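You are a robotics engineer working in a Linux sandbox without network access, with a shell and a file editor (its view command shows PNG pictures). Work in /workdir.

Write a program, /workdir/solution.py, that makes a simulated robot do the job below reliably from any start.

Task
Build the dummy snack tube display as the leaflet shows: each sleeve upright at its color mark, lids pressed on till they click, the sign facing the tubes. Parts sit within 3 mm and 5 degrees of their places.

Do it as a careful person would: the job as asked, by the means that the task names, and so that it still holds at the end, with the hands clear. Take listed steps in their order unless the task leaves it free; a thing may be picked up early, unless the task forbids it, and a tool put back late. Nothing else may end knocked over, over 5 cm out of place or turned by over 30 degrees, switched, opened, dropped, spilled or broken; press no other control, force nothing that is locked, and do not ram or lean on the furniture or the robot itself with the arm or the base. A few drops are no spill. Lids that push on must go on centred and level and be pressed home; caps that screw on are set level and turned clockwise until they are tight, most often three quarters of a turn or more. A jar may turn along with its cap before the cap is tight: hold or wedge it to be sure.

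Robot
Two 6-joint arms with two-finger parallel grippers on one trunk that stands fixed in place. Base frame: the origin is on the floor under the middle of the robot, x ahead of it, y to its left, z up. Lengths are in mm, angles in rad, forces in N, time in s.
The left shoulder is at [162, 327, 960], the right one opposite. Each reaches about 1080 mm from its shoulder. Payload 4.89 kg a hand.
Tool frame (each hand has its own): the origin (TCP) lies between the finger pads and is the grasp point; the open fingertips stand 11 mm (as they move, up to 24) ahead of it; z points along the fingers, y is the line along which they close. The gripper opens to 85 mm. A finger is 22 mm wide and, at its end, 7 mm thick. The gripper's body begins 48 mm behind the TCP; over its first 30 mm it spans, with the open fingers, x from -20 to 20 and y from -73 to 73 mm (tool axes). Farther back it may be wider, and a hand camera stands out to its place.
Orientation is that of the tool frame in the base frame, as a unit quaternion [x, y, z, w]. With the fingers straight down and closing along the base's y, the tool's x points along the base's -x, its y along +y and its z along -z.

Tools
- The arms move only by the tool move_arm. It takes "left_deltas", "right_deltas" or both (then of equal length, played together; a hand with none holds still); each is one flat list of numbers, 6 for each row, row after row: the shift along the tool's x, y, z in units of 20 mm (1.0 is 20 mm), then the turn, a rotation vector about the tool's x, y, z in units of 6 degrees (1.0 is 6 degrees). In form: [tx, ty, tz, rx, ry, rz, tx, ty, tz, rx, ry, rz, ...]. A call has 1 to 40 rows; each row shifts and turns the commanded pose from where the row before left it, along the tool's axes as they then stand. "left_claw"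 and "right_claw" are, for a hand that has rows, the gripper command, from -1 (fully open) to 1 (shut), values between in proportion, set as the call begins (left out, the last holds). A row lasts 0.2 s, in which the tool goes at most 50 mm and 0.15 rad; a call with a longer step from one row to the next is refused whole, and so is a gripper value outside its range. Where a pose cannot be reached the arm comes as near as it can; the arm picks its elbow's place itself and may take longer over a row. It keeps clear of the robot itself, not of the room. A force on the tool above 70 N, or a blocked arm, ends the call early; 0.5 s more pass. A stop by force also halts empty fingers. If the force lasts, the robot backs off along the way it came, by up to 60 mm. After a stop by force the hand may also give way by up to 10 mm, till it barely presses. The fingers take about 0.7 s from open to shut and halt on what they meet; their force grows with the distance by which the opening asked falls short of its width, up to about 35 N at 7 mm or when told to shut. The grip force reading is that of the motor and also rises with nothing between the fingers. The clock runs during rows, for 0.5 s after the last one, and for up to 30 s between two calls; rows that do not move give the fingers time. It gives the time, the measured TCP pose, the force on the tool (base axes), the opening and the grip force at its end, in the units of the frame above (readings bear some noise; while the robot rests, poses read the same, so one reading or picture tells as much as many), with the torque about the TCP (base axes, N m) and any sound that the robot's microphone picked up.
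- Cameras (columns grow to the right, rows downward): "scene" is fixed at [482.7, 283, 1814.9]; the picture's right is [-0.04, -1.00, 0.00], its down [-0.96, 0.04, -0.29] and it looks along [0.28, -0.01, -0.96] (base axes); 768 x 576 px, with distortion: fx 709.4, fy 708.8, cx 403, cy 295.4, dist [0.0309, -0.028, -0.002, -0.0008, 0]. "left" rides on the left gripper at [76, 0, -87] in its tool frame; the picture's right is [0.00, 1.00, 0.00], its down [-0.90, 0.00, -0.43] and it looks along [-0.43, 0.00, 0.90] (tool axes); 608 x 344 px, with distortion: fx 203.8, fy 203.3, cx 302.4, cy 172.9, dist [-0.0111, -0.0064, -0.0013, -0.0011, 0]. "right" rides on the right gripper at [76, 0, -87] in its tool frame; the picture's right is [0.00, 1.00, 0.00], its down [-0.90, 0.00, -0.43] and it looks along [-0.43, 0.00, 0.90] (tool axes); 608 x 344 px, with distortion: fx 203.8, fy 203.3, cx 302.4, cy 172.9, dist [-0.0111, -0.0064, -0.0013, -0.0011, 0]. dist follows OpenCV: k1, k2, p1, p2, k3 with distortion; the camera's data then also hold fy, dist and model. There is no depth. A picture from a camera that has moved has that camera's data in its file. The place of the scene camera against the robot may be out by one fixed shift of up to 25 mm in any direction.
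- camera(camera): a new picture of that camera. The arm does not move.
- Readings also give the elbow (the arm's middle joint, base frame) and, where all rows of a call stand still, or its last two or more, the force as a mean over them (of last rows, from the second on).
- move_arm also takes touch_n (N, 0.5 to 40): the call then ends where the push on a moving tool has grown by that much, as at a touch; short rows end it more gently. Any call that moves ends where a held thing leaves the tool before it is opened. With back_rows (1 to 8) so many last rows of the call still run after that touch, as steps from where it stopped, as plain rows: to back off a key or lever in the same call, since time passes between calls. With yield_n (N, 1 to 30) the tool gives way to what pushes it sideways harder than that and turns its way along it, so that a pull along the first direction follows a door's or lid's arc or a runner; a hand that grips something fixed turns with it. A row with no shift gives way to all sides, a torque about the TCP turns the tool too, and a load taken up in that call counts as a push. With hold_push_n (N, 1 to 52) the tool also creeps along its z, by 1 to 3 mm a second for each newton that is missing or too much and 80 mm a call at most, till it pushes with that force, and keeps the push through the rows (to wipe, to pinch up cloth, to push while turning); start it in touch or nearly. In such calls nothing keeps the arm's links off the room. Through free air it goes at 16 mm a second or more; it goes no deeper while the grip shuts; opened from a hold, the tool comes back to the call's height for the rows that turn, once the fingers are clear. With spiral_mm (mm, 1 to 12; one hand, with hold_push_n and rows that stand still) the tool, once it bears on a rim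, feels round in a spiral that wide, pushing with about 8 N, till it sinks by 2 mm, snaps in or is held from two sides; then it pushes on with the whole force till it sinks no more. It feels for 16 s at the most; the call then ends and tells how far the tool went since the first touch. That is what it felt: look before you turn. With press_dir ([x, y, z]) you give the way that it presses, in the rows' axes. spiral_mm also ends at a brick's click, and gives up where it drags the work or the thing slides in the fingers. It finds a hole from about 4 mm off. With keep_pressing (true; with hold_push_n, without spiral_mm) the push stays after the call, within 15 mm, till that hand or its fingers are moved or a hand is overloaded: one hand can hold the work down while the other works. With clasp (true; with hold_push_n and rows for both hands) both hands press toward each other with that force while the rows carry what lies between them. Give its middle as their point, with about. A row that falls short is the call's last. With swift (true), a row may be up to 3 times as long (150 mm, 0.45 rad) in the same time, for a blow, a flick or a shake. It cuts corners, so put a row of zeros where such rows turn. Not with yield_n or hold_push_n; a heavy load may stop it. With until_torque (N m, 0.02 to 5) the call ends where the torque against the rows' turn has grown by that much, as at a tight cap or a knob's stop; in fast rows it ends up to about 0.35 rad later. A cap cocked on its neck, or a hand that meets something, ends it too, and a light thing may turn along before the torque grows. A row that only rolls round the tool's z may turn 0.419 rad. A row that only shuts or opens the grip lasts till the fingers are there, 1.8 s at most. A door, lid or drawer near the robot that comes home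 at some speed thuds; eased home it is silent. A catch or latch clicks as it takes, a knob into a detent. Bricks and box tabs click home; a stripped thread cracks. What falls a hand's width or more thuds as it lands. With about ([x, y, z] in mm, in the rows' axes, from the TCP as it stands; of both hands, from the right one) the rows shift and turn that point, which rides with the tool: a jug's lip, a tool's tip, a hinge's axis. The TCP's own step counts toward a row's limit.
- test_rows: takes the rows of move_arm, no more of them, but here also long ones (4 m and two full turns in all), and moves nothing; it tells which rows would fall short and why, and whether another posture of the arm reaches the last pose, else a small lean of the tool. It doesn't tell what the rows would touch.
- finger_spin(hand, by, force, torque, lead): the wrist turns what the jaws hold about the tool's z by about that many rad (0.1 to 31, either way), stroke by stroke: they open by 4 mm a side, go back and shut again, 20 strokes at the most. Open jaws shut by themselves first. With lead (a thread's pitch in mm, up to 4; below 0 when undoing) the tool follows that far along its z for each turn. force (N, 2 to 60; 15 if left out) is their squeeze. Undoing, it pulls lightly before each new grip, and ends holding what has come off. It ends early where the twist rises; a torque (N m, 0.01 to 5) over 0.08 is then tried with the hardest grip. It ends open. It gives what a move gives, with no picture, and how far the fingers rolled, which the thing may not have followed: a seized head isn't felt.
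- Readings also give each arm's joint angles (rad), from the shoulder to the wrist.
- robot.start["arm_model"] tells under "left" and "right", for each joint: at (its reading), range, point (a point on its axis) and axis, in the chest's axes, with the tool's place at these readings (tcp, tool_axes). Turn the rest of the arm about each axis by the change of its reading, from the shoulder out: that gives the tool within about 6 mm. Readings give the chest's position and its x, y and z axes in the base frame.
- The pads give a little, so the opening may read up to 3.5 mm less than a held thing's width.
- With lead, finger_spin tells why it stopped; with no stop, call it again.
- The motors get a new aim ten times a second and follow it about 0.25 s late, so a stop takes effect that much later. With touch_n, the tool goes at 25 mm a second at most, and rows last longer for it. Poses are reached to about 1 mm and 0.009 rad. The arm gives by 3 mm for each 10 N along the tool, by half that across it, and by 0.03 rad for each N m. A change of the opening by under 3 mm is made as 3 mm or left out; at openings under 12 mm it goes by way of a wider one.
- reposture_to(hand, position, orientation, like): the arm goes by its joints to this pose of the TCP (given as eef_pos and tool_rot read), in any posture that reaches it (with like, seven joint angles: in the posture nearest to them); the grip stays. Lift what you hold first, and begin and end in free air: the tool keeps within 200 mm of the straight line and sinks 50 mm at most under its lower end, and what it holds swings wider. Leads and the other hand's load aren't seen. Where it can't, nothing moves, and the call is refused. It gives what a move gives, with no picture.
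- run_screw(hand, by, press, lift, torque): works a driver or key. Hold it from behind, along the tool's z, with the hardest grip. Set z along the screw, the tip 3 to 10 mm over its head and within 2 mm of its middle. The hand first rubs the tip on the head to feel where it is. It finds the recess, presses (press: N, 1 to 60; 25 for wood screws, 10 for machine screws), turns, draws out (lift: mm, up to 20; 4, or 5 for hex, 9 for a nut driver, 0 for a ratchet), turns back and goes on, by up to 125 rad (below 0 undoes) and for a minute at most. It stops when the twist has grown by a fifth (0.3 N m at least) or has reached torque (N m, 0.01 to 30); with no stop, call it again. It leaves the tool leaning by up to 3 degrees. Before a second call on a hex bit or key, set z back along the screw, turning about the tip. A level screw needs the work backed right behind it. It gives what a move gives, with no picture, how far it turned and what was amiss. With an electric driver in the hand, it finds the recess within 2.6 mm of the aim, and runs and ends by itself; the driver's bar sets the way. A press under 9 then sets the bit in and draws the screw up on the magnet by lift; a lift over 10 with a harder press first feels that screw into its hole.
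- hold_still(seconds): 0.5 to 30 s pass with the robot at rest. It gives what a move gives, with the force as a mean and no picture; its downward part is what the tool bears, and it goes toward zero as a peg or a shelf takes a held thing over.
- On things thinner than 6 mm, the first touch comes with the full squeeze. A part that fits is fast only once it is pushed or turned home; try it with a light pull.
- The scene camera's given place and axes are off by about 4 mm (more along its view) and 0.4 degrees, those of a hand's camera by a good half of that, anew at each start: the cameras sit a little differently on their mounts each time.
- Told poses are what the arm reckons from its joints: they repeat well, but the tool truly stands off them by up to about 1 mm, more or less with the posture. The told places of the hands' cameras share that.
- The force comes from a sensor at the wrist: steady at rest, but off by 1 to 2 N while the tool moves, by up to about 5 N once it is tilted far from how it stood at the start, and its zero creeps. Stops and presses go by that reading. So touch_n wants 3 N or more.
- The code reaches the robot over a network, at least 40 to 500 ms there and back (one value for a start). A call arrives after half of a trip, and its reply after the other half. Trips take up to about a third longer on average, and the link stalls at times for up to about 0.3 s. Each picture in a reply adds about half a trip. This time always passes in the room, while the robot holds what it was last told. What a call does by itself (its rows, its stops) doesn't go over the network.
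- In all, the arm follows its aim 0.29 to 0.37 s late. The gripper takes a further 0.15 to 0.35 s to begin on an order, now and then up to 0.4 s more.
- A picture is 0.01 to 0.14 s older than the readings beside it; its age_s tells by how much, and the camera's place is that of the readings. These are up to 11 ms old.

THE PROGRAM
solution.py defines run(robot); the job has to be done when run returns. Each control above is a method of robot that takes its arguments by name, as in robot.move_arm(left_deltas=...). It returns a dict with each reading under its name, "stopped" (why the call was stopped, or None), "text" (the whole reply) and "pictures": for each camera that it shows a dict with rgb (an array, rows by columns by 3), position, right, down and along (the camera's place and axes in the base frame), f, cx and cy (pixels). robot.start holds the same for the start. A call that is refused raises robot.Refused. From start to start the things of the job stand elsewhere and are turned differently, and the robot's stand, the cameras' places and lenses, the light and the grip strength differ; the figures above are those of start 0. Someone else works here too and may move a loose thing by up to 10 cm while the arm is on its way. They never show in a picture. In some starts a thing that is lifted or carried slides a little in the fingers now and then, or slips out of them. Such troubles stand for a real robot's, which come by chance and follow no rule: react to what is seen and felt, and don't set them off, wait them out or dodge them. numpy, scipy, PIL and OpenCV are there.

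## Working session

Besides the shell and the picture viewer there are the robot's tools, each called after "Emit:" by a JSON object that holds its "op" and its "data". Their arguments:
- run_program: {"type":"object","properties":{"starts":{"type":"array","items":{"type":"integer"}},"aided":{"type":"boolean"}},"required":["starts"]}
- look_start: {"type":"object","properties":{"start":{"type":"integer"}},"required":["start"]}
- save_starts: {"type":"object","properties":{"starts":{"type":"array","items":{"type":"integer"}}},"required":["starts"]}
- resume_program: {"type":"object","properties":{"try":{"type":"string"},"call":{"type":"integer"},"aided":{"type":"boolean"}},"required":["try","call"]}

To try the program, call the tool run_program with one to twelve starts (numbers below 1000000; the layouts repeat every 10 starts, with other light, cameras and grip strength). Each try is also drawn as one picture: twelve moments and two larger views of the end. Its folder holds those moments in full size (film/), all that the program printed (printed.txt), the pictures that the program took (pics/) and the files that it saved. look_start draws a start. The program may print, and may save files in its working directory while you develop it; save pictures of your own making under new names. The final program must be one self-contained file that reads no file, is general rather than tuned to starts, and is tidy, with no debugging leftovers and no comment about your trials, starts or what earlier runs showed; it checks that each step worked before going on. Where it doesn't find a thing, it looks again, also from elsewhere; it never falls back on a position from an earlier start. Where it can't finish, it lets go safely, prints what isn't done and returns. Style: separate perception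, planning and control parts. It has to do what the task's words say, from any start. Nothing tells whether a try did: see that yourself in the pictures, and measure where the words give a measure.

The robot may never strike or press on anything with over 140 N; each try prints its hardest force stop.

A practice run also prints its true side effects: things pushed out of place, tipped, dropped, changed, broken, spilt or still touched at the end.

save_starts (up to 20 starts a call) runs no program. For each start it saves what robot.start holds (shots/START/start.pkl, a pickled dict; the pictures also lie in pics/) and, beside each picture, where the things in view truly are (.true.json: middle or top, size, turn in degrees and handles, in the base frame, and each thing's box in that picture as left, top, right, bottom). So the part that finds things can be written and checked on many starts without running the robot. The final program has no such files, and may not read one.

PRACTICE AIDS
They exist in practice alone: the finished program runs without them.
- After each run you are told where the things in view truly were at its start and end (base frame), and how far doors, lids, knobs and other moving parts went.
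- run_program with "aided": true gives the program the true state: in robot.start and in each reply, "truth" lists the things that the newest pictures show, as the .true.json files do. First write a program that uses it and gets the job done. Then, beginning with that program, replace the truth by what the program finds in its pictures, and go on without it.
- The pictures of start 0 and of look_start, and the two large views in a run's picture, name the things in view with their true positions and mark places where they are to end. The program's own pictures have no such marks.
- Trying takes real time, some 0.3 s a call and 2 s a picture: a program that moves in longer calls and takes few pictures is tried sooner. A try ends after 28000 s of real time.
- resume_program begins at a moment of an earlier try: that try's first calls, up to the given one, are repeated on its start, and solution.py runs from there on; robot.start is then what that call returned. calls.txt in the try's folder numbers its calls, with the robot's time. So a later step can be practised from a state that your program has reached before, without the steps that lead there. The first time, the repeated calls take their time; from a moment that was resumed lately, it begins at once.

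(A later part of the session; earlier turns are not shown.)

View /workdir/tmp/leaf.png

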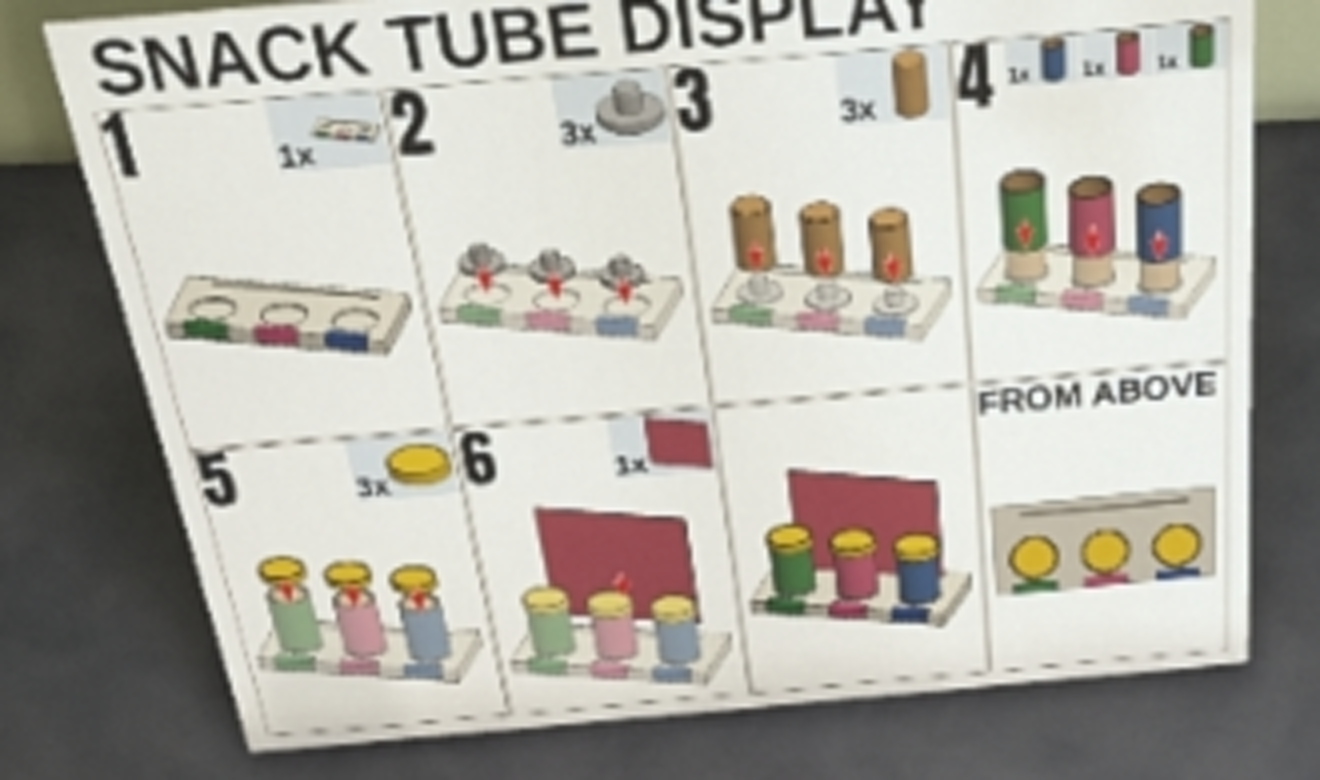

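View /workdir/tmp/m0.png

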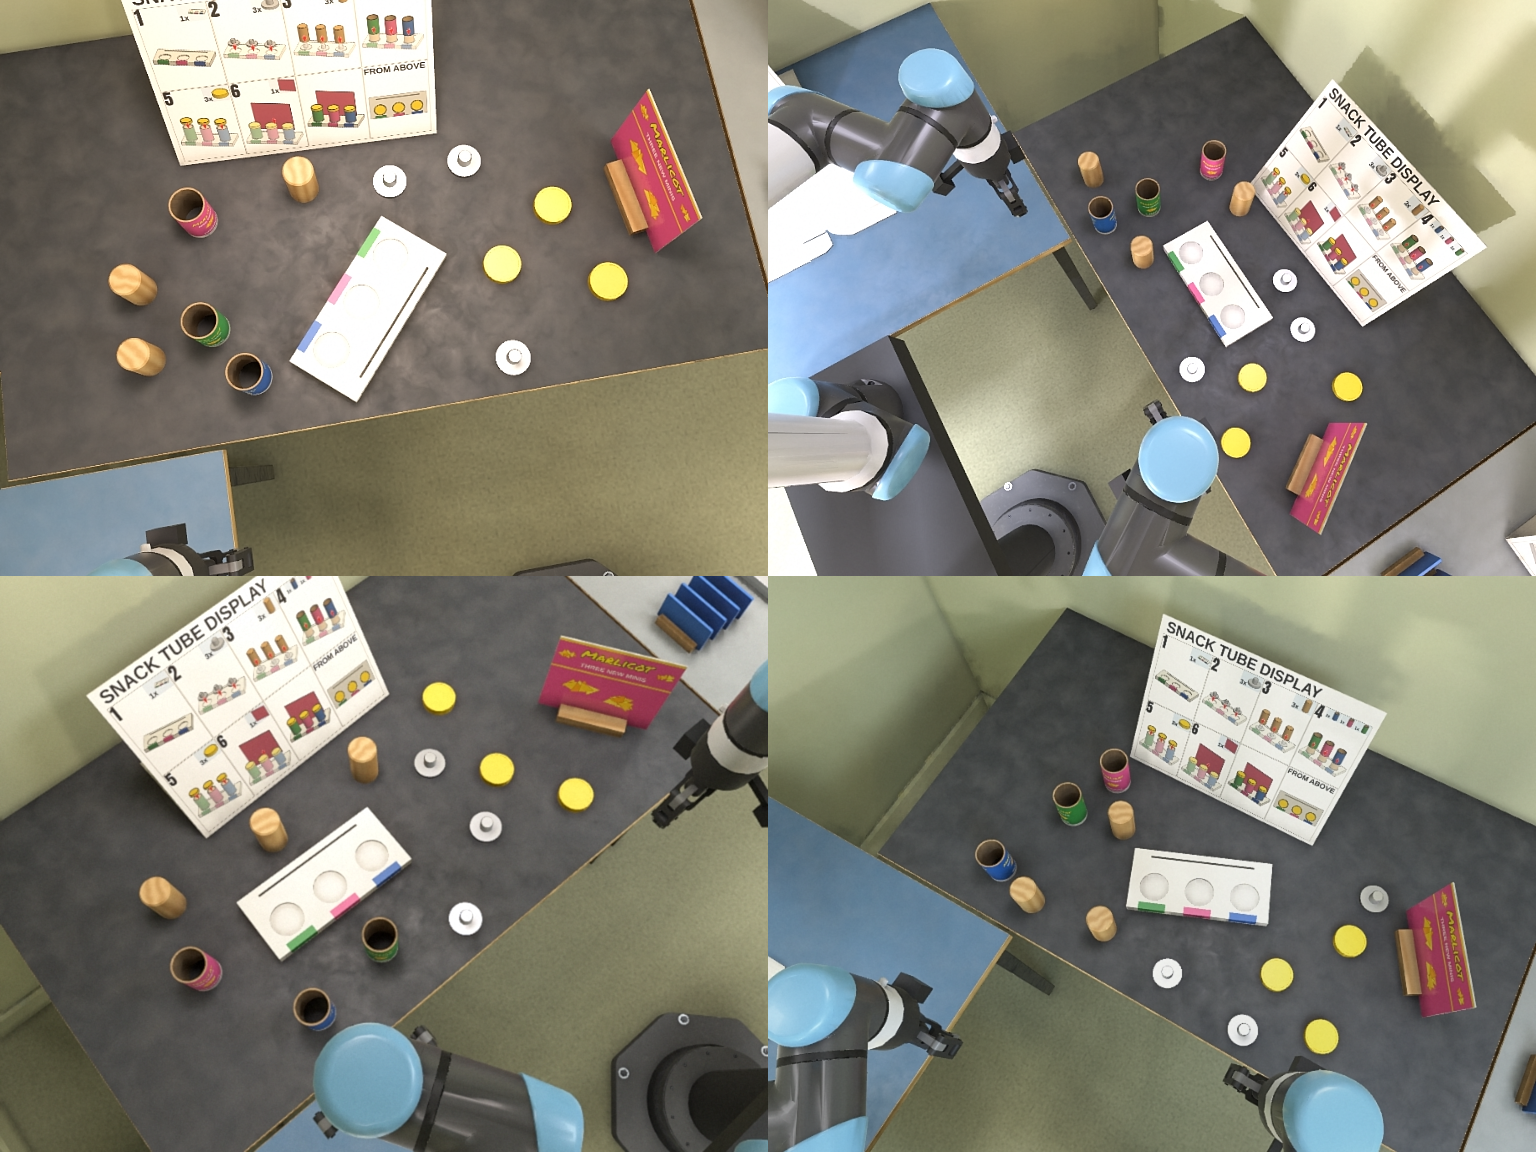

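View /workdir/tmp/m1.png

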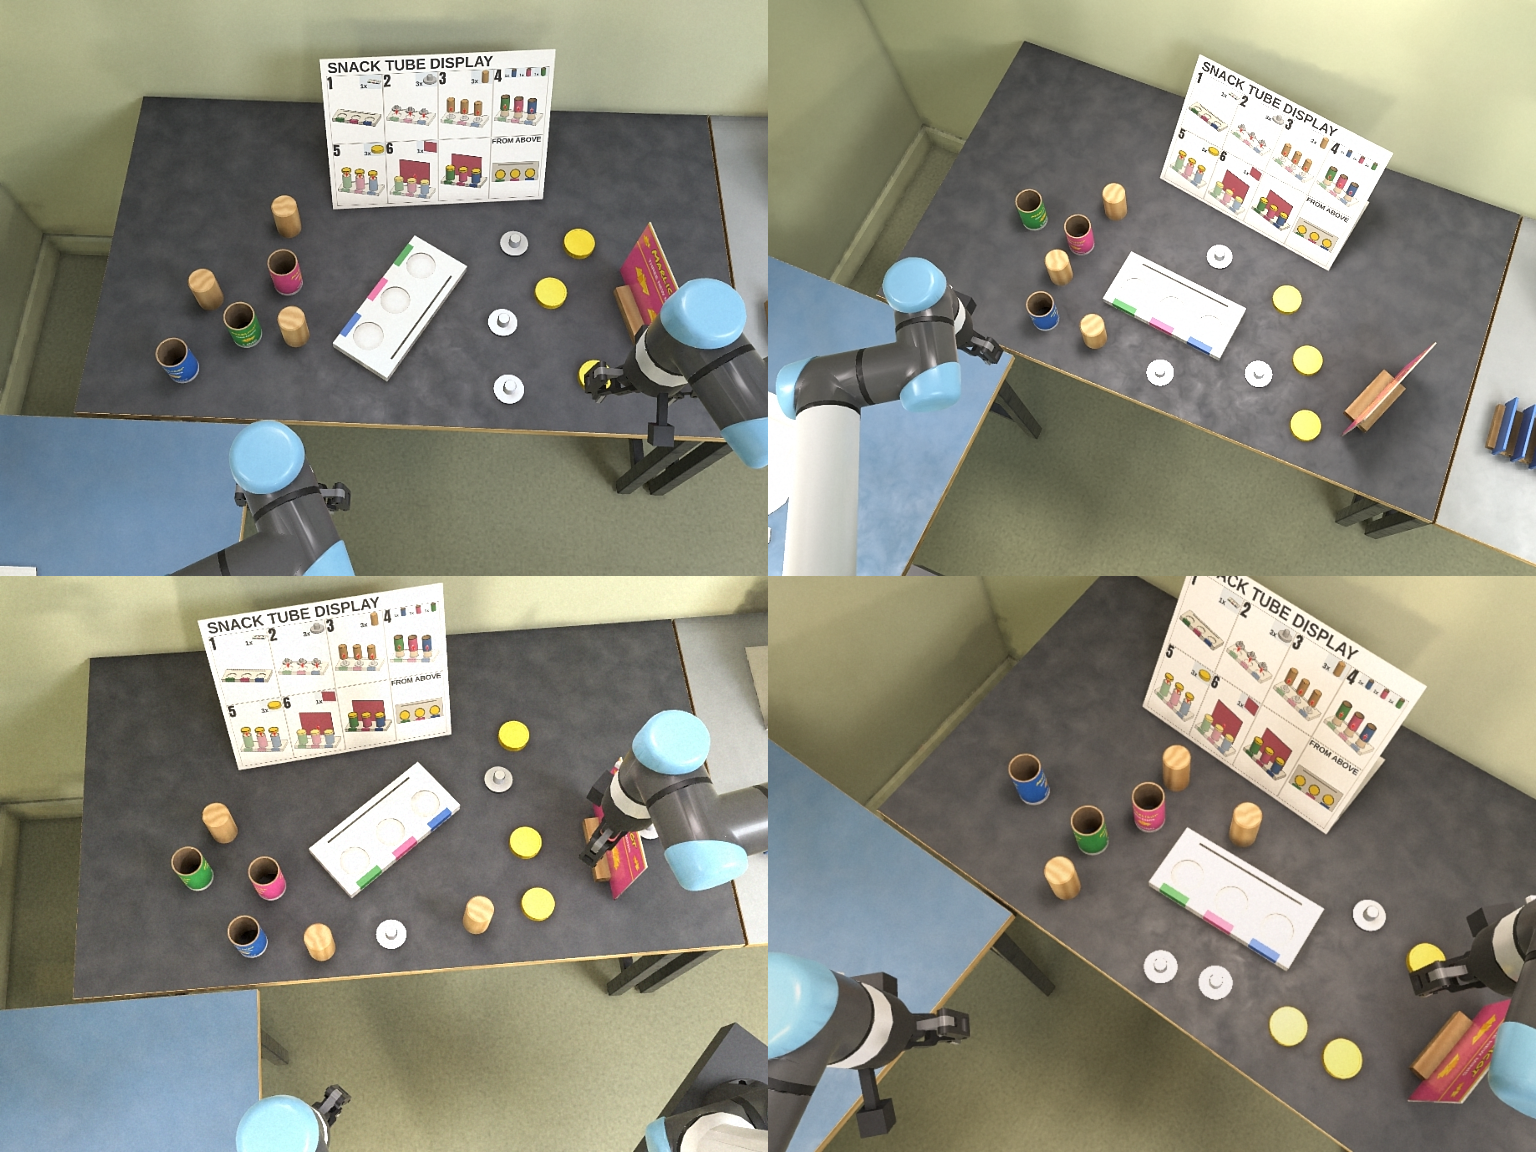

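View /workdir/tmp/m2.png

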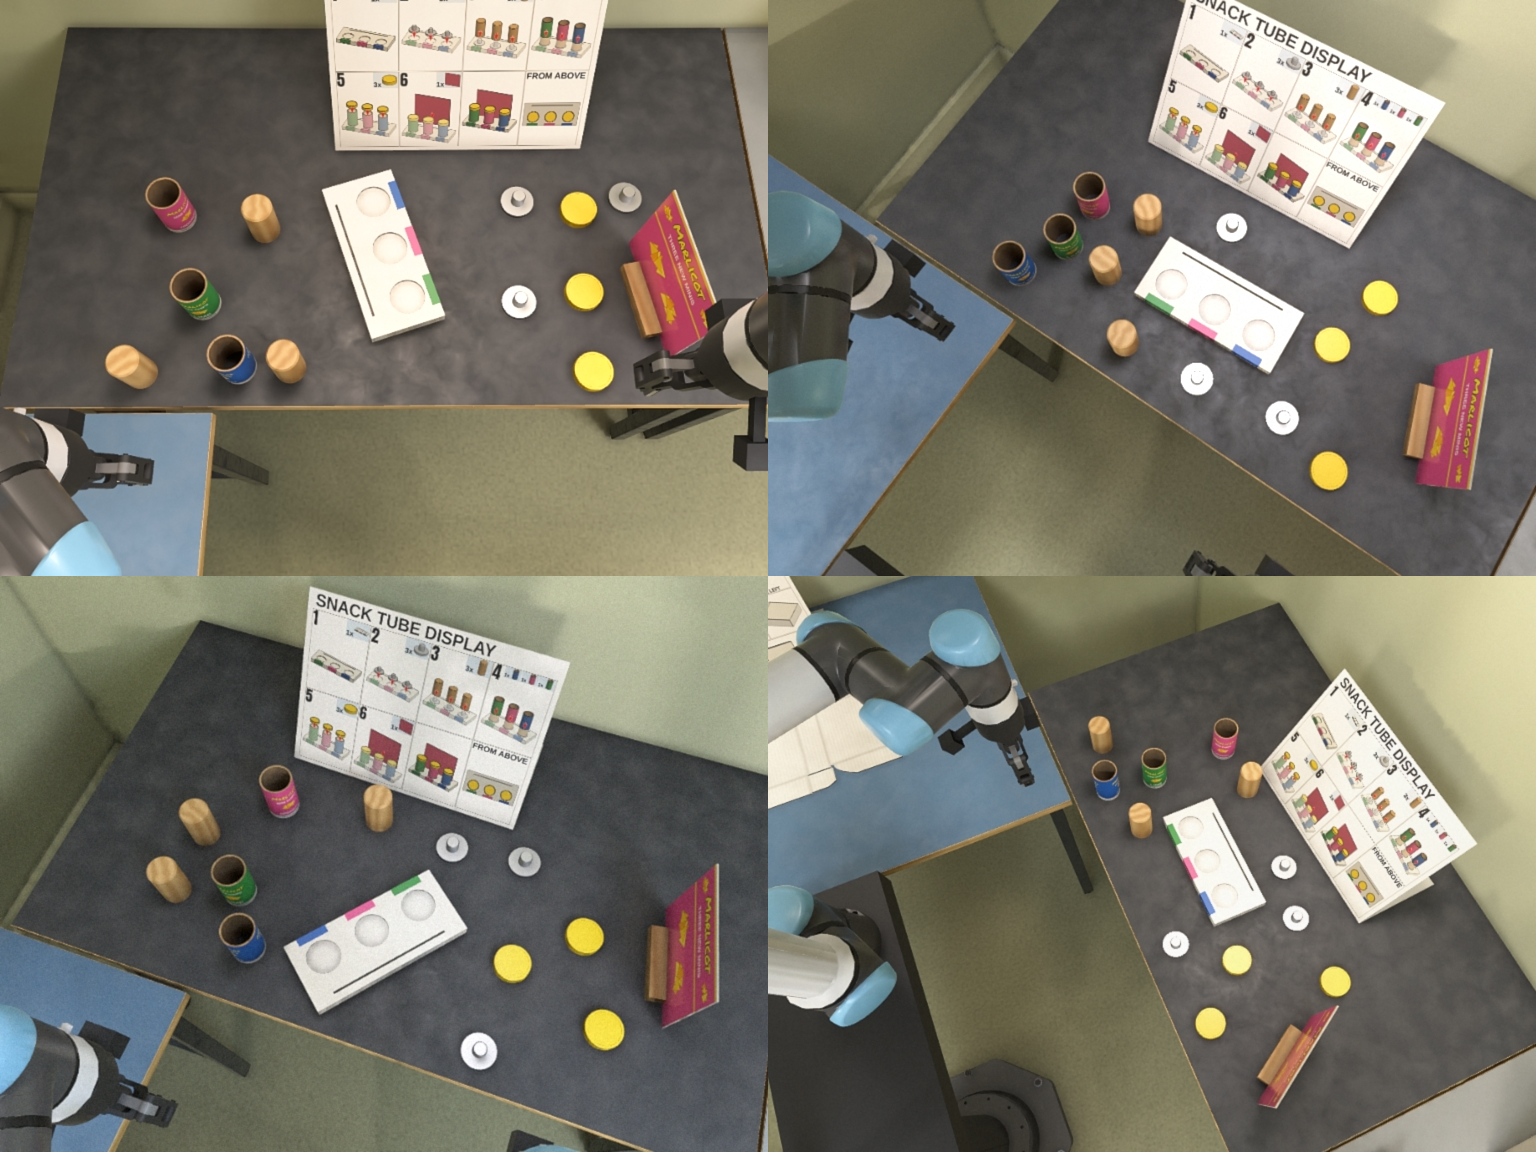

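Emit:
{"op": "look_start", "data": {"start": 7}}

```text
time_s: 0.0
left_eef_pos: [559.9, 27.8, 1059.4]
left_tool_rot: [0.0, 1.0, 0.0, 0.0]
left_contact_force: [0.0, 0.0, 0.0]
left_torque: [0.0, 0.0, 0.0]
left_width: 85.3
left_gripper_force: 0.0
left_joint angles: [0.452, 0.321, 0.0, 1.408, 1.73, 1.571, 0.452]
left_elbow: [178.0, 355.0, 1362.9]
right_eef_pos: [507.6, -560.5, 1066.6]
right_tool_rot: [0.0, 1.0, 0.0, 0.001]
right_contact_force: [0.0, 0.0, 0.0]
right_torque: [0.0, 0.0, 0.0]
right_width: 85.3
right_gripper_force: 0.0
right_joint angles: [-0.593, -0.084, 0.0, 1.847, 1.765, 1.571, -0.593]
right_elbow: [34.0, -393.8, 1383.9]
chest position: [0.1, 0.0, 959.9]
chest axes: [[1.0, 0.0, 0.0], [0.0, 1.0, 0.0], [0.0, 0.0, 1.0]]
pictures: runs/002_start7/pics/000_scene.png, runs/002_start7/pics/000_right.png, runs/002_start7/pics/000_left.png
```

```bash
cd /workdir; python3 -c "
import cv2, numpy as np
for k,ss in enumerate([(13,14,15,16),(17,18,19,0)]):
    ims=[cv2.imread(f'shots/{s}/pics/000_scene.png') for s in ss]
    cv2.imwrite(f'tmp/m{k}.png',np.vstack([np.hstack(ims[:2]),np.hstack(ims[2:])]))
"
```

```text
(no output)
```

View /workdir/tmp/m0.png

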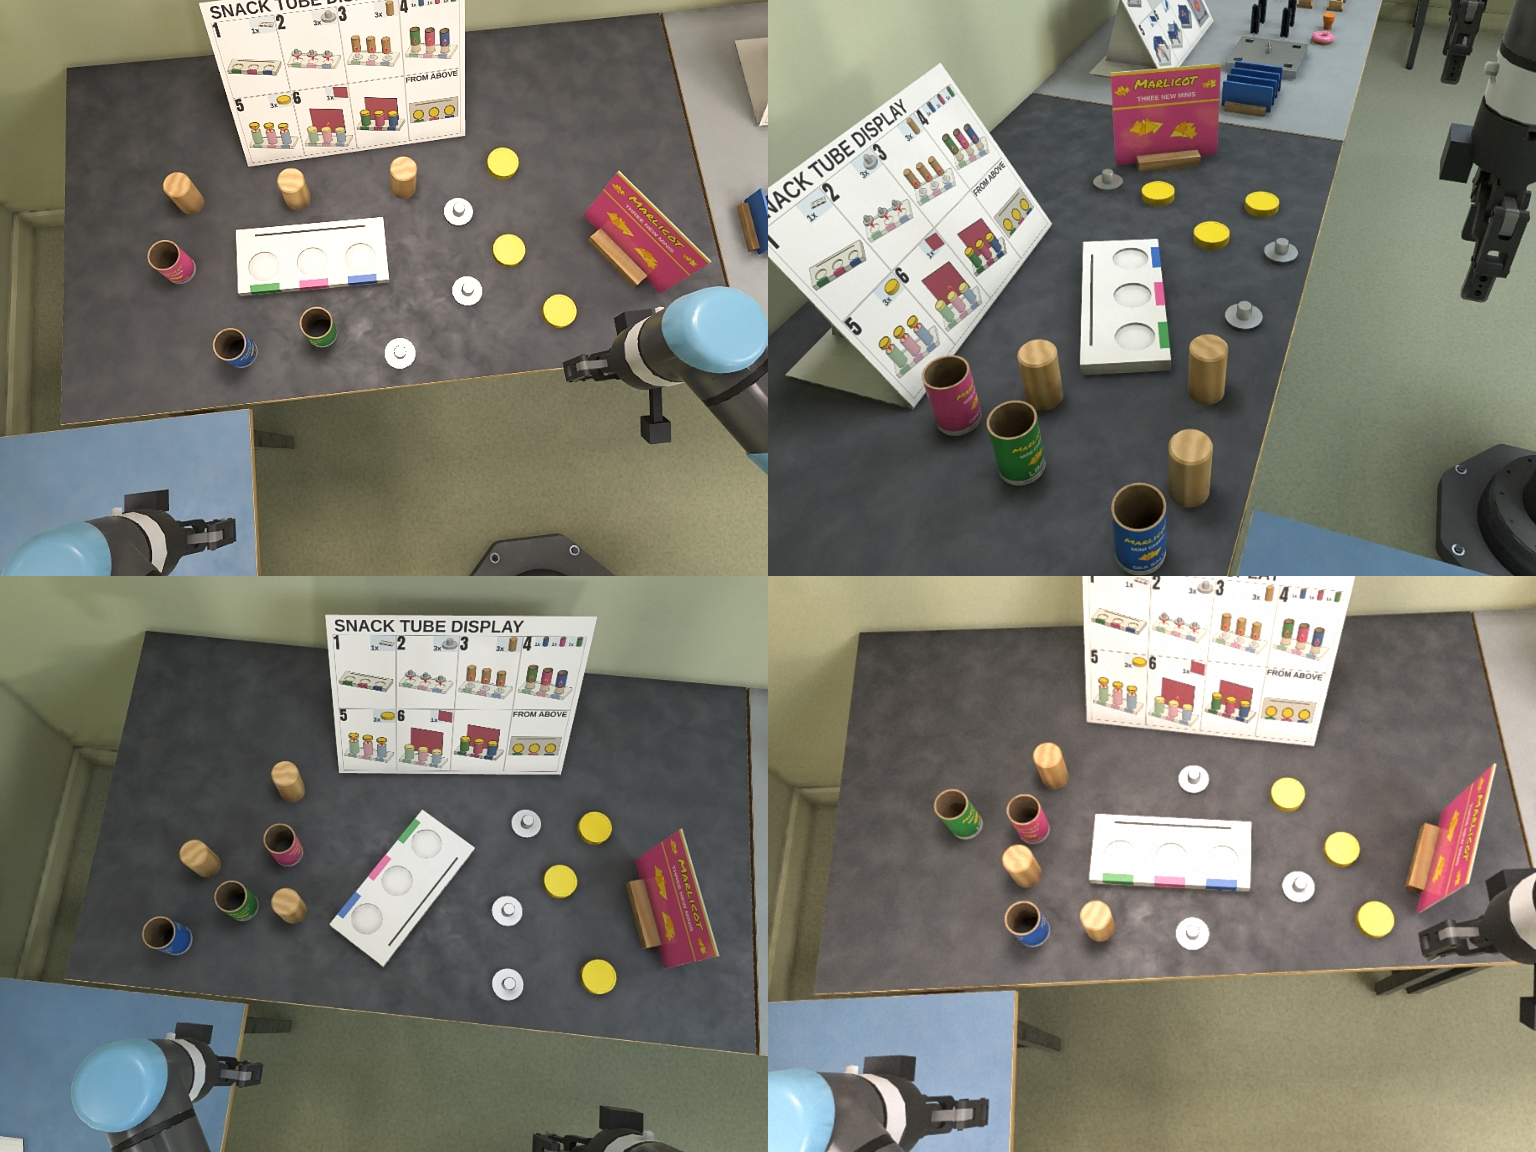

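View /workdir/tmp/m1.png

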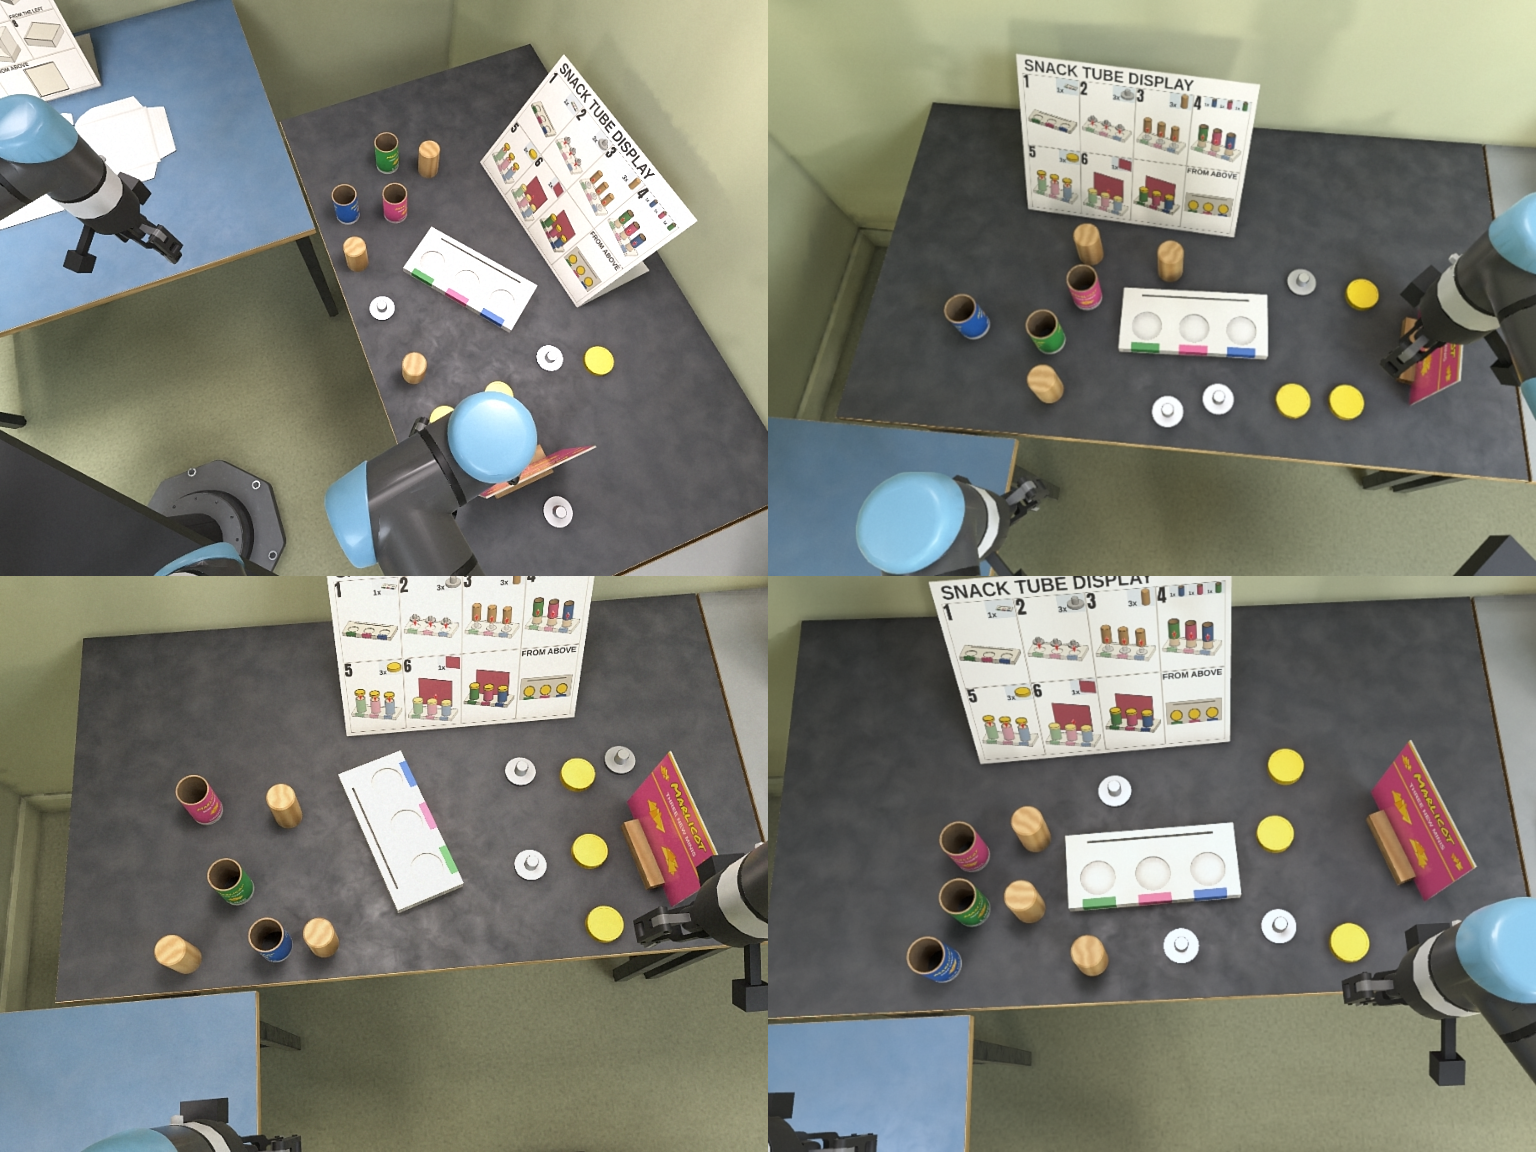

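View /workdir/runs/002_start7/pics/000_scene.png

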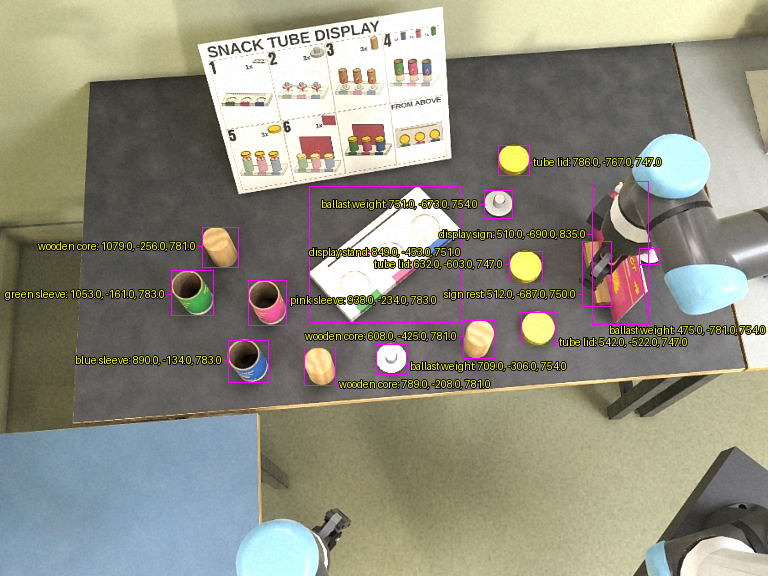

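```bash
cd /workdir; ls -R runs | head -30; python3 -c "
import pickle,numpy as np
np.set_printoptions(precision=4,suppress=True,linewidth=200)
for s in range(20):
    d=pickle.load(open(f'shots/{s}/start.pkl','rb'))
    print('--',s, d['left_tool_rot'],d['right_tool_rot'])
    for c,p in d['pictures'].items():
        print(c,p['rgb'].shape,p['f'],p.get('fy'),p['cx'],p['cy'],p.get('dist'),p.get('model'), (p['position']-d[c+'_eef_pos']) if c!='scene' else p['position'], p['along'])
"
```

```text
runs:
002_start7

runs/002_start7:
pics

runs/002_start7/pics:
000_left.json
000_left.png
000_right.json
000_right.png
000_scene.json
000_scene.png
-- 0 [0.0, 1.0, 0.0, 0.0] [0.0, 1.0, 0.0, 0.0]
scene (576, 768, 3) 709.4 708.8 403.0 295.4 [ 0.0309 -0.028  -0.002  -0.0008  0.    ] radial [ 482.7  283.  1814.9] [ 0.285  -0.0121 -0.9585]
right (344, 608, 3) 203.8 203.3 302.4 172.9 [-0.0111 -0.0064 -0.0013 -0.0011  0.    ] radial [-75.5   1.1  88.3] [ 0.4311  0.0003 -0.9023]
left (344, 608, 3) 203.8 203.3 302.4 172.9 [-0.0111 -0.0064 -0.0013 -0.0011  0.    ] radial [-75.2   0.2  87.4] [ 0.43   -0.0007 -0.9028]
-- 1 [0.001, 1.0, 0.001, 0.001] [-0.001, 1.0, 0.0, 0.0]
scene (576, 768, 3) 792.9 792.2 403.0 295.4 [ 0.0309 -0.028  -0.002  -0.0008  0.    ] radial [ 527.4  320.  1969.6] [ 0.1987 -0.0348 -0.9795]
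right (344, 608, 3) 203.8 203.3 302.4 172.9 [-0.0111 -0.0064 -0.0013 -0.0011  0.    ] radial [-76.3   0.9  87.9] [ 0.4303  0.0021 -0.9027]
left (344, 608, 3) 203.8 203.3 302.4 172.9 [-0.0111 -0.0064 -0.0013 -0.0011  0.    ] radial [-75.5   0.2  87.1] [ 0.4317  0.0016 -0.902 ]
-- 2 [0.0, 1.0, -0.001, 0.0] [0.0, 1.0, 0.001, 0.001]
scene (576, 768, 3) 478.2 477.8 403.0 295.4 [ 0.0309 -0.028  -0.002  -0.0008  0.    ] radial [ 562.8   82.8 1772.7] [ 0.1418  0.2323 -0.9622]
right (344, 608, 3) 203.8 203.3 302.4 172.9 [-0.0111 -0.0064 -0.0013 -0.0011  0.    ] radial [-75.2   0.8  87.9] [ 0.4316  0.0025 -0.9021]
left (344, 608, 3) 203.8 203.3 302.4 172.9 [-0.0111 -0.0064 -0.0013 -0.0011  0.    ] radial [-75.2   0.   87.1] [ 0.4305  0.0004 -0.9026]
-- 3 [0.0, 1.0, 0.0, 0.0] [0.0, 1.0, 0.0, 0.001]
scene (576, 768, 3) 667.6 667.0 403.0 295.4 [ 0.0309 -0.028  -0.002  -0.0008  0.    ] radial [ 528.   553.3 1791.2] [ 0.2407 -0.1948 -0.9508]
right (344, 608, 3) 203.8 203.3 302.4 172.9 [-0.0111 -0.0064 -0.0013 -0.0011  0.    ] radial [-74.9   0.9  88. ] [ 0.4329  0.0011 -0.9014]
left (344, 608, 3) 203.8 203.3 302.4 172.9 [-0.0111 -0.0064 -0.0013 -0.0011  0.    ] radial [-75.2   0.   87.4] [ 0.4315  0.0008 -0.9021]
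-- 4 [0.0, 1.0, 0.0, 0.0] [0.001, 1.0, 0.0, 0.0]
scene (576, 768, 3) 582.8 582.3 403.0 295.4 [ 0.0309 -0.028  -0.002  -0.0008  0.    ] radial [ 523.4  201.1 1816.1] [ 0.2815  0.1575 -0.9465]
right (344, 608, 3) 203.8 203.3 302.4 172.9 [-0.0111 -0.0064 -0.0013 -0.0011  0.    ] radial [-76.3   1.2  88.1] [ 0.4307 -0.0011 -0.9025]
left (344, 608, 3) 203.8 203.3 302.4 172.9 [-0.0111 -0.0064 -0.0013 -0.0011  0.    ] radial [-75.1   0.5  87.3] [ 0.4307 -0.0015 -0.9026]
-- 5 [0.0, 1.0, 0.0, 0.0] [0.001, 1.0, 0.001, 0.0]
scene (576, 768, 3) 792.9 792.2 403.0 295.4 [ 0.0309 -0.028  -0.002  -0.0008  0.    ] radial [ 221.8  306.3 2092.3] [ 0.4122  0.0183 -0.9109]
right (344, 608, 3) 203.8 203.3 302.4 172.9 [-0.0111 -0.0064 -0.0013 -0.0011  0.    ] radial [-76.1   0.7  87.7] [ 0.432   0.0015 -0.9019]
left (344, 608, 3) 203.8 203.3 302.4 172.9 [-0.0111 -0.0064 -0.0013 -0.0011  0.    ] radial [-75.4   0.1  87.4] [ 0.4316  0.0017 -0.902 ]
-- 6 [-0.001, 1.0, 0.0, 0.0] [0.0, 1.0, 0.0, 0.0]
scene (576, 768, 3) 792.9 792.2 403.0 295.4 [ 0.0309 -0.028  -0.002  -0.0008  0.    ] radial [ 288.5  110.1 2282.5] [ 0.3297  0.1379 -0.934 ]
right (344, 608, 3) 203.8 203.3 302.4 172.9 [-0.0111 -0.0064 -0.0013 -0.0011  0.    ] radial [-75.4   1.2  88.2] [ 0.4305  0.0013 -0.9026]
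left (344, 608, 3) 203.8 203.3 302.4 172.9 [-0.0111 -0.0064 -0.0013 -0.0011  0.    ] radial [-75.4   0.1  87.4] [ 0.4304  0.0023 -0.9026]
-- 7 [0.0, 1.0, 0.0, 0.0] [0.0, 1.0, 0.0, 0.001]
scene (576, 768, 3) 792.9 792.2 403.0 295.4 [ 0.0309 -0.028  -0.002  -0.0008  0.    ] radial [ 462.   -40.7 2124. ] [ 0.2114 -0.2495 -0.945 ]
right (344, 608, 3) 203.8 203.3 302.4 172.9 [-0.0111 -0.0064 -0.0013 -0.0011  0.    ] radial [-76.6  -0.3  88.1] [ 0.431  -0.0019 -0.9023]
left (344, 608, 3) 203.8 203.3 302.4 172.9 [-0.0111 -0.0064 -0.0013 -0.0011  0.    ] radial [-75.8   0.3  87.1] [ 0.43   -0.0015 -0.9029]
-- 8 [-0.001, 1.0, 0.001, 0.0] [-0.001, 1.0, -0.001, 0.0]
scene (576, 768, 3) 645.1 644.5 403.0 295.4 [ 0.0309 -0.028  -0.002  -0.0008  0.    ] radial [ 435.2 -255.2 1777.7] [ 0.3375 -0.0615 -0.9393]
right (344, 608, 3) 203.8 203.3 302.4 172.9 [-0.0111 -0.0064 -0.0013 -0.0011  0.    ] radial [-76.6  -1.2  88.3] [ 0.4296 -0.0004 -0.903 ]
left (344, 608, 3) 203.8 203.3 302.4 172.9 [-0.0111 -0.0064 -0.0013 -0.0011  0.    ] radial [-76.5   0.   87.5] [ 0.43    0.0018 -0.9028]
-- 9 [0.0, 1.0, 0.0, 0.001] [0.001, 1.0, 0.001, -0.001]
scene (576, 768, 3) 689.5 688.9 403.0 295.4 [ 0.0309 -0.028  -0.002  -0.0008  0.    ] radial [ 411.5  303.6 1771.1] [ 0.3243 -0.0023 -0.9459]
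right (344, 608, 3) 203.8 203.3 302.4 172.9 [-0.0111 -0.0064 -0.0013 -0.0011  0.    ] radial [-76.9  -0.5  88.2] [ 0.4297  0.0019 -0.903 ]
left (344, 608, 3) 203.8 203.3 302.4 172.9 [-0.0111 -0.0064 -0.0013 -0.0011  0.    ] radial [-76.3   0.4  87. ] [ 0.4322 -0.0001 -0.9018]
-- 10 [0.0, 1.0, 0.0, -0.001] [0.0, 1.0, 0.0, 0.0]
scene (576, 768, 3) 627.1 626.5 403.0 295.4 [ 0.0309 -0.028  -0.002  -0.0008  0.    ] radial [ 553.6  213.8 1801.9] [ 0.2045  0.1386 -0.969 ]
right (344, 608, 3) 203.8 203.3 302.4 172.9 [-0.0111 -0.0064 -0.0013 -0.0011  0.    ] radial [-76.4   1.2  88.4] [ 0.431   0.0006 -0.9024]
left (344, 608, 3) 203.8 203.3 302.4 172.9 [-0.0111 -0.0064 -0.0013 -0.0011  0.    ] radial [-75.3   0.3  87.5] [ 0.4291  0.0008 -0.9032]
-- 11 [-0.001, 1.0, 0.0, -0.001] [0.0, 1.0, 0.0, 0.0]
scene (576, 768, 3) 662.5 661.9 403.0 295.4 [ 0.0309 -0.028  -0.002  -0.0008  0.    ] radial [ 460.9  168.5 1758.4] [ 0.3836  0.134  -0.9137]
right (344, 608, 3) 203.8 203.3 302.4 172.9 [-0.0111 -0.0064 -0.0013 -0.0011  0.    ] radial [-75.3  -1.   88. ] [ 0.4307  0.0009 -0.9025]
left (344, 608, 3) 203.8 203.3 302.4 172.9 [-0.0111 -0.0064 -0.0013 -0.0011  0.    ] radial [-75.5  -0.5  87.3] [ 0.4291  0.003  -0.9032]
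-- 12 [0.001, 1.0, 0.0, 0.0] [0.0, 1.0, 0.0, 0.0]
scene (576, 768, 3) 590.8 590.3 403.0 295.4 [ 0.0309 -0.028  -0.002  -0.0008  0.    ] radial [ 537.5  -94.1 1935.2] [ 0.1412  0.3219 -0.9362]
right (344, 608, 3) 203.8 203.3 302.4 172.9 [-0.0111 -0.0064 -0.0013 -0.0011  0.    ] radial [-75.7  -0.9  88. ] [ 0.4311 -0.0021 -0.9024]
left (344, 608, 3) 203.8 203.3 302.4 172.9 [-0.0111 -0.0064 -0.0013 -0.0011  0.    ] radial [-76.1  -0.2  87.2] [ 0.4305 -0.002  -0.9025]
-- 13 [0.0, 1.0, 0.0, 0.0] [0.001, 1.0, 0.0, 0.0]
scene (576, 768, 3) 627.2 626.7 403.0 295.4 [ 0.0309 -0.028  -0.002  -0.0008  0.    ] radial [ 483.8  324.9 1830.4] [ 0.2423 -0.028  -0.9698]
right (344, 608, 3) 203.8 203.3 302.4 172.9 [-0.0111 -0.0064 -0.0013 -0.0011  0.    ] radial [-74.4   0.2  88.1] [ 0.4297  0.0006 -0.9029]
left (344, 608, 3) 203.8 203.3 302.4 172.9 [-0.0111 -0.0064 -0.0013 -0.0011  0.    ] radial [-75.3  -0.4  87.4] [ 0.4295  0.0006 -0.9031]
-- 14 [0.003, 1.0, 0.001, 0.0] [0.0, 1.0, 0.001, 0.0]
scene (576, 768, 3) 693.4 692.8 403.0 295.4 [ 0.0309 -0.028  -0.002  -0.0008  0.    ] radial [ 548.5 1019.1 1425.3] [ 0.2245 -0.7192 -0.6576]
right (344, 608, 3) 203.8 203.3 302.4 172.9 [-0.0111 -0.0064 -0.0013 -0.0011  0.    ] radial [-76.8  -0.4  87.9] [ 0.4311 -0.0001 -0.9023]
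left (344, 608, 3) 203.8 203.3 302.4 172.9 [-0.0111 -0.0064 -0.0013 -0.0011  0.    ] radial [-75.6   0.6  87.4] [ 0.4303 -0.0014 -0.9027]
-- 15 [0.001, 1.0, 0.0, 0.0] [0.0, 1.0, 0.0, 0.0]
scene (576, 768, 3) 625.5 624.9 403.0 295.4 [ 0.0309 -0.028  -0.002  -0.0008  0.    ] radial [ 573.2  297.6 1842.5] [ 0.2444  0.028  -0.9693]
right (344, 608, 3) 203.8 203.3 302.4 172.9 [-0.0111 -0.0064 -0.0013 -0.0011  0.    ] radial [-76.8  -0.3  88.1] [ 0.4301 -0.0013 -0.9028]
left (344, 608, 3) 203.8 203.3 302.4 172.9 [-0.0111 -0.0064 -0.0013 -0.0011  0.    ] radial [-75.9   0.6  87.1] [ 0.4302 -0.0016 -0.9028]
-- 16 [0.001, 1.0, 0.0, 0.0] [0.0, 1.0, 0.001, 0.001]
scene (576, 768, 3) 638.9 638.3 403.0 295.4 [ 0.0309 -0.028  -0.002  -0.0008  0.    ] radial [ 435.2  337.6 1770.2] [ 0.316  -0.0145 -0.9487]
right (344, 608, 3) 203.8 203.3 302.4 172.9 [-0.0111 -0.0064 -0.0013 -0.0011  0.    ] radial [-74.8   0.9  87.9] [ 0.4313  0.0003 -0.9022]
left (344, 608, 3) 203.8 203.3 302.4 172.9 [-0.0111 -0.0064 -0.0013 -0.0011  0.    ] radial [-75.    0.2  87.6] [ 0.4294 -0.0019 -0.9031]
-- 17 [0.0, 1.0, 0.0, 0.0] [0.0, 1.0, 0.0, 0.0]
scene (576, 768, 3) 510.3 509.8 403.0 295.4 [ 0.0309 -0.028  -0.002  -0.0008  0.    ] radial [ 400.3 -496.4 1788.1] [ 0.3192  0.1419 -0.937 ]
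right (344, 608, 3) 203.8 203.3 302.4 172.9 [-0.0111 -0.0064 -0.0013 -0.0011  0.    ] radial [-76.2   1.1  87.7] [ 0.4296 -0.0001 -0.903 ]
left (344, 608, 3) 203.8 203.3 302.4 172.9 [-0.0111 -0.0064 -0.0013 -0.0011  0.    ] radial [-75.3   0.7  87.3] [ 0.4297  0.0005 -0.903 ]
-- 18 [0.0, 1.0, 0.0, 0.0] [0.0, 1.0, -0.001, 0.0]
scene (576, 768, 3) 590.0 589.4 403.0 295.4 [ 0.0309 -0.028  -0.002  -0.0008  0.    ] radial [ 488.2 -143.7 1769.9] [ 0.2983 -0.244  -0.9228]
right (344, 608, 3) 203.8 203.3 302.4 172.9 [-0.0111 -0.0064 -0.0013 -0.0011  0.    ] radial [-74.7  -0.2  88.3] [ 0.4315 -0.0007 -0.9022]
left (344, 608, 3) 203.8 203.3 302.4 172.9 [-0.0111 -0.0064 -0.0013 -0.0011  0.    ] radial [-75.8  -0.7  87.1] [ 0.431   0.001  -0.9023]
-- 19 [0.0, 1.0, 0.0, 0.0] [0.0, 1.0, 0.001, 0.0]
scene (576, 768, 3) 649.4 648.8 403.0 295.4 [ 0.0309 -0.028  -0.002  -0.0008  0.    ] radial [ 426.   348.6 1788.2] [ 0.3012 -0.0262 -0.9532]
right (344, 608, 3) 203.8 203.3 302.4 172.9 [-0.0111 -0.0064 -0.0013 -0.0011  0.    ] radial [-76.7  -0.5  87.5] [ 0.4294  0.001  -0.9031]
left (344, 608, 3) 203.8 203.3 302.4 172.9 [-0.0111 -0.0064 -0.0013 -0.0011  0.    ] radial [-75.8   0.3  87.4] [ 0.4288  0.0001 -0.9034]
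```

```bash
mkdir -p /workdir/dev && cd /workdir/dev && cat > lib0.py <<'EOF'
import math, pickle, time
import numpy as np, cv2
from scipy.spatial.transform import Rotation as Rot
np.set_printoptions(precision=3,suppress=True,linewidth=200)
def down(yaw):
    # fingers down; yaw = direction in which the camera side faces away (-x tool)
    return Rot.from_euler('z',yaw).as_matrix()@np.diag([-1.,1,-1])
class Rob:
    def __init__(s,robot):
        s.r=robot; s.last=robot.start; s.log=[]
    def pose(s,h):
        return np.array(s.last[h+'_eef_pos']),Rot.from_quat(s.last[h+'_tool_rot']).as_matrix()
    def rows(s,h,p,R,step=40,ang=0.14):
        p0,R0=s.pose(h); p=np.array(p,float)
        if R is None: R=R0
        rv=Rot.from_matrix(R0.T@R).as_rotvec()
        n=max(1,math.ceil(np.linalg.norm(p-p0)/step),math.ceil(np.linalg.norm(rv)/ang))
        out=[];Rc=R0
        for i in range(n):
            out+=list(Rc.T@(p-p0)/n/20)+list(rv/n/math.radians(6)); Rc=Rc@Rot.from_rotvec(rv/n).as_matrix()
        return [float(v) for v in out]
    def go(s,h,p,R=None,step=40,still=0,claw=None,**k):
        rows=s.rows(h,p,R,step)+[0.]*(6*still)
        if claw is not None: k[h+'_claw']=claw
        t=time.time()
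        s.last=s.r.move_arm(**{h+'_deltas':rows},**k)
        q,Q=s.pose(h)
        print('go',h,np.array(p),'err',q-p,'rot',Rot.from_matrix(Q@(R if R is not None else Q).T).as_rotvec(),'F',s.last[h+'_contact_force'],'T',s.last[h+'_torque'],'w',s.last[h+'_width'],s.last[h+'_gripper_force'],'t',s.last['time_s'],s.last['stopped'],list(s.last.get('pictures',{})),round(time.time()-t,2))
        return s.last
    def claw(s,h,c,n=5):
        s.last=s.r.move_arm(**{h+'_deltas':[0.]*6*n,h+'_claw':c})
        print('claw',c,s.last[h+'_width'],s.last[h+'_gripper_force'],s.last[h+'_contact_force'],s.last['time_s'])
    def pic(s,c,tag=''):
        t=time.time()
        r=s.r.camera(camera=c); s.log.append((tag,c,r)); print('pic',tag,c,round(time.time()-t,2)); return r
    def save(s):
        pickle.dump(s.log,open('log.pkl','wb'))
def truth(r,name):
    T=r['truth']
    if isinstance(T,dict): T=T['things']
    return [t for t in T if name in t['name']]
EOF
cat > e1.py <<'EOF'
def run(robot):
    R=Rob(robot); st=robot.start
    print(st['truth'])
    S=np.array(truth(st,'stand')[0]['centre'])
    r=R.go('left',[S[0],S[1],950],down(0)); print(r['text']); print(r.keys())
    r=R.pic('left','stand950'); print(r['text']); print(r.keys())
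    R.go('left',[S[0],S[1],870],down(0),still=2); R.pic('left','stand870')
    R.go('left',[S[0],S[1],800],down(0),still=2); R.pic('left','stand800')
    R.go('left',[S[0]+50,S[1]+70,790],down(0),still=2); R.pic('left','slot790')
    R.go('left',[S[0],S[1],900],down(0))
    W=np.array(truth(st,'weight')[2]['centre'])
    R.go('left',[W[0],W[1],900],down(0))
    R.go('left',[W[0],W[1],810],down(0),still=2); R.pic('left','w810')
    R.go('left',[W[0],W[1],767],down(0),still=2); R.pic('left','w767')
    R.claw('left',1.0); R.pic('left','wheld')
    R.go('left',[W[0],W[1],900],down(0),still=3); R.pic('left','wheld900')
    R.go('left',[W[0],W[1],769],down(0))
    R.go('left',[W[0],W[1],760],down(0),touch_n=4)
    R.claw('left',-1.0)
    R.go('left',[W[0],W[1],900],down(0))
    C=np.array(truth(st,'core')[1]['centre'])
    R.go('left',[C[0],C[1],900],down(0))
    R.go('left',[C[0],C[1],860],down(0),still=2);R.pic('left','c860')
    R.go('left',[C[0],C[1],810],down(0),still=2);R.pic('left','c810')
    R.claw('left',1.0); R.pic('left','cheld')
    R.go('left',[C[0],C[1],1000],down(0),still=3); R.pic('left','cheld1000')
    # show the underside to the other hand's camera
    tilt=Rot.from_euler('x',-1.2).as_matrix()@down(0)
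    R.go('left',[620,260,1080],tilt); R.pic('right','coreunder'); R.pic('scene','coreunder')
    R.go('left',[C[0],C[1],1000],down(0))
    R.go('left',[C[0],C[1],813],down(0))
    R.go('left',[C[0],C[1],800],down(0),touch_n=4)
    R.claw('left',-1.0)
    R.go('left',[C[0],C[1],920],down(0))
    C=np.array(truth(st,'blue')[0]['centre'])
    R.go('left',[C[0],C[1],920],down(0))
    R.go('left',[C[0],C[1],860],down(0),still=2);R.pic('left','s860')
    R.go('left',[C[0],C[1],812],down(0),still=2);R.pic('left','s810')
    for w in (60,56,53,50,47):
        R.claw('left',1-2*w/85)
    R.pic('left','sheld')
    R.go('left',[C[0],C[1],1000],down(0),still=3); R.pic('left','sheld1000')
    R.go('left',[C[0],C[1],815],down(0))
    R.go('left',[C[0],C[1],800],down(0),touch_n=4)
    R.claw('left',-1.0)
    R.go('left',[C[0],C[1],1000],down(0))
    R.go('left',[500,600,1050],down(0))
    C=np.array(truth(st,'lid')[1]['centre'])
    R.go('right',[C[0],C[1],1000],down(0))
    R.go('right',[C[0],C[1],810],down(0),still=2);R.pic('right','l810')
    R.go('right',[C[0],C[1],762],down(0),still=2);R.pic('right','l762')
    for w in (66,62,59,56,53):
        R.claw('right',1-2*w/85)
    R.go('right',[C[0],C[1],900],down(0),still=2);R.pic('right','lheld')
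    R.go('right',[C[0],C[1],765],down(0))
    R.go('right',[C[0],C[1],750],down(0),touch_n=4)
    R.claw('right',-1.0)
    R.go('right',[C[0],C[1],1000],down(0))
    R.save()
EOF
cat lib0.py e1.py > ../solution.py
```

```text
(no output)
```

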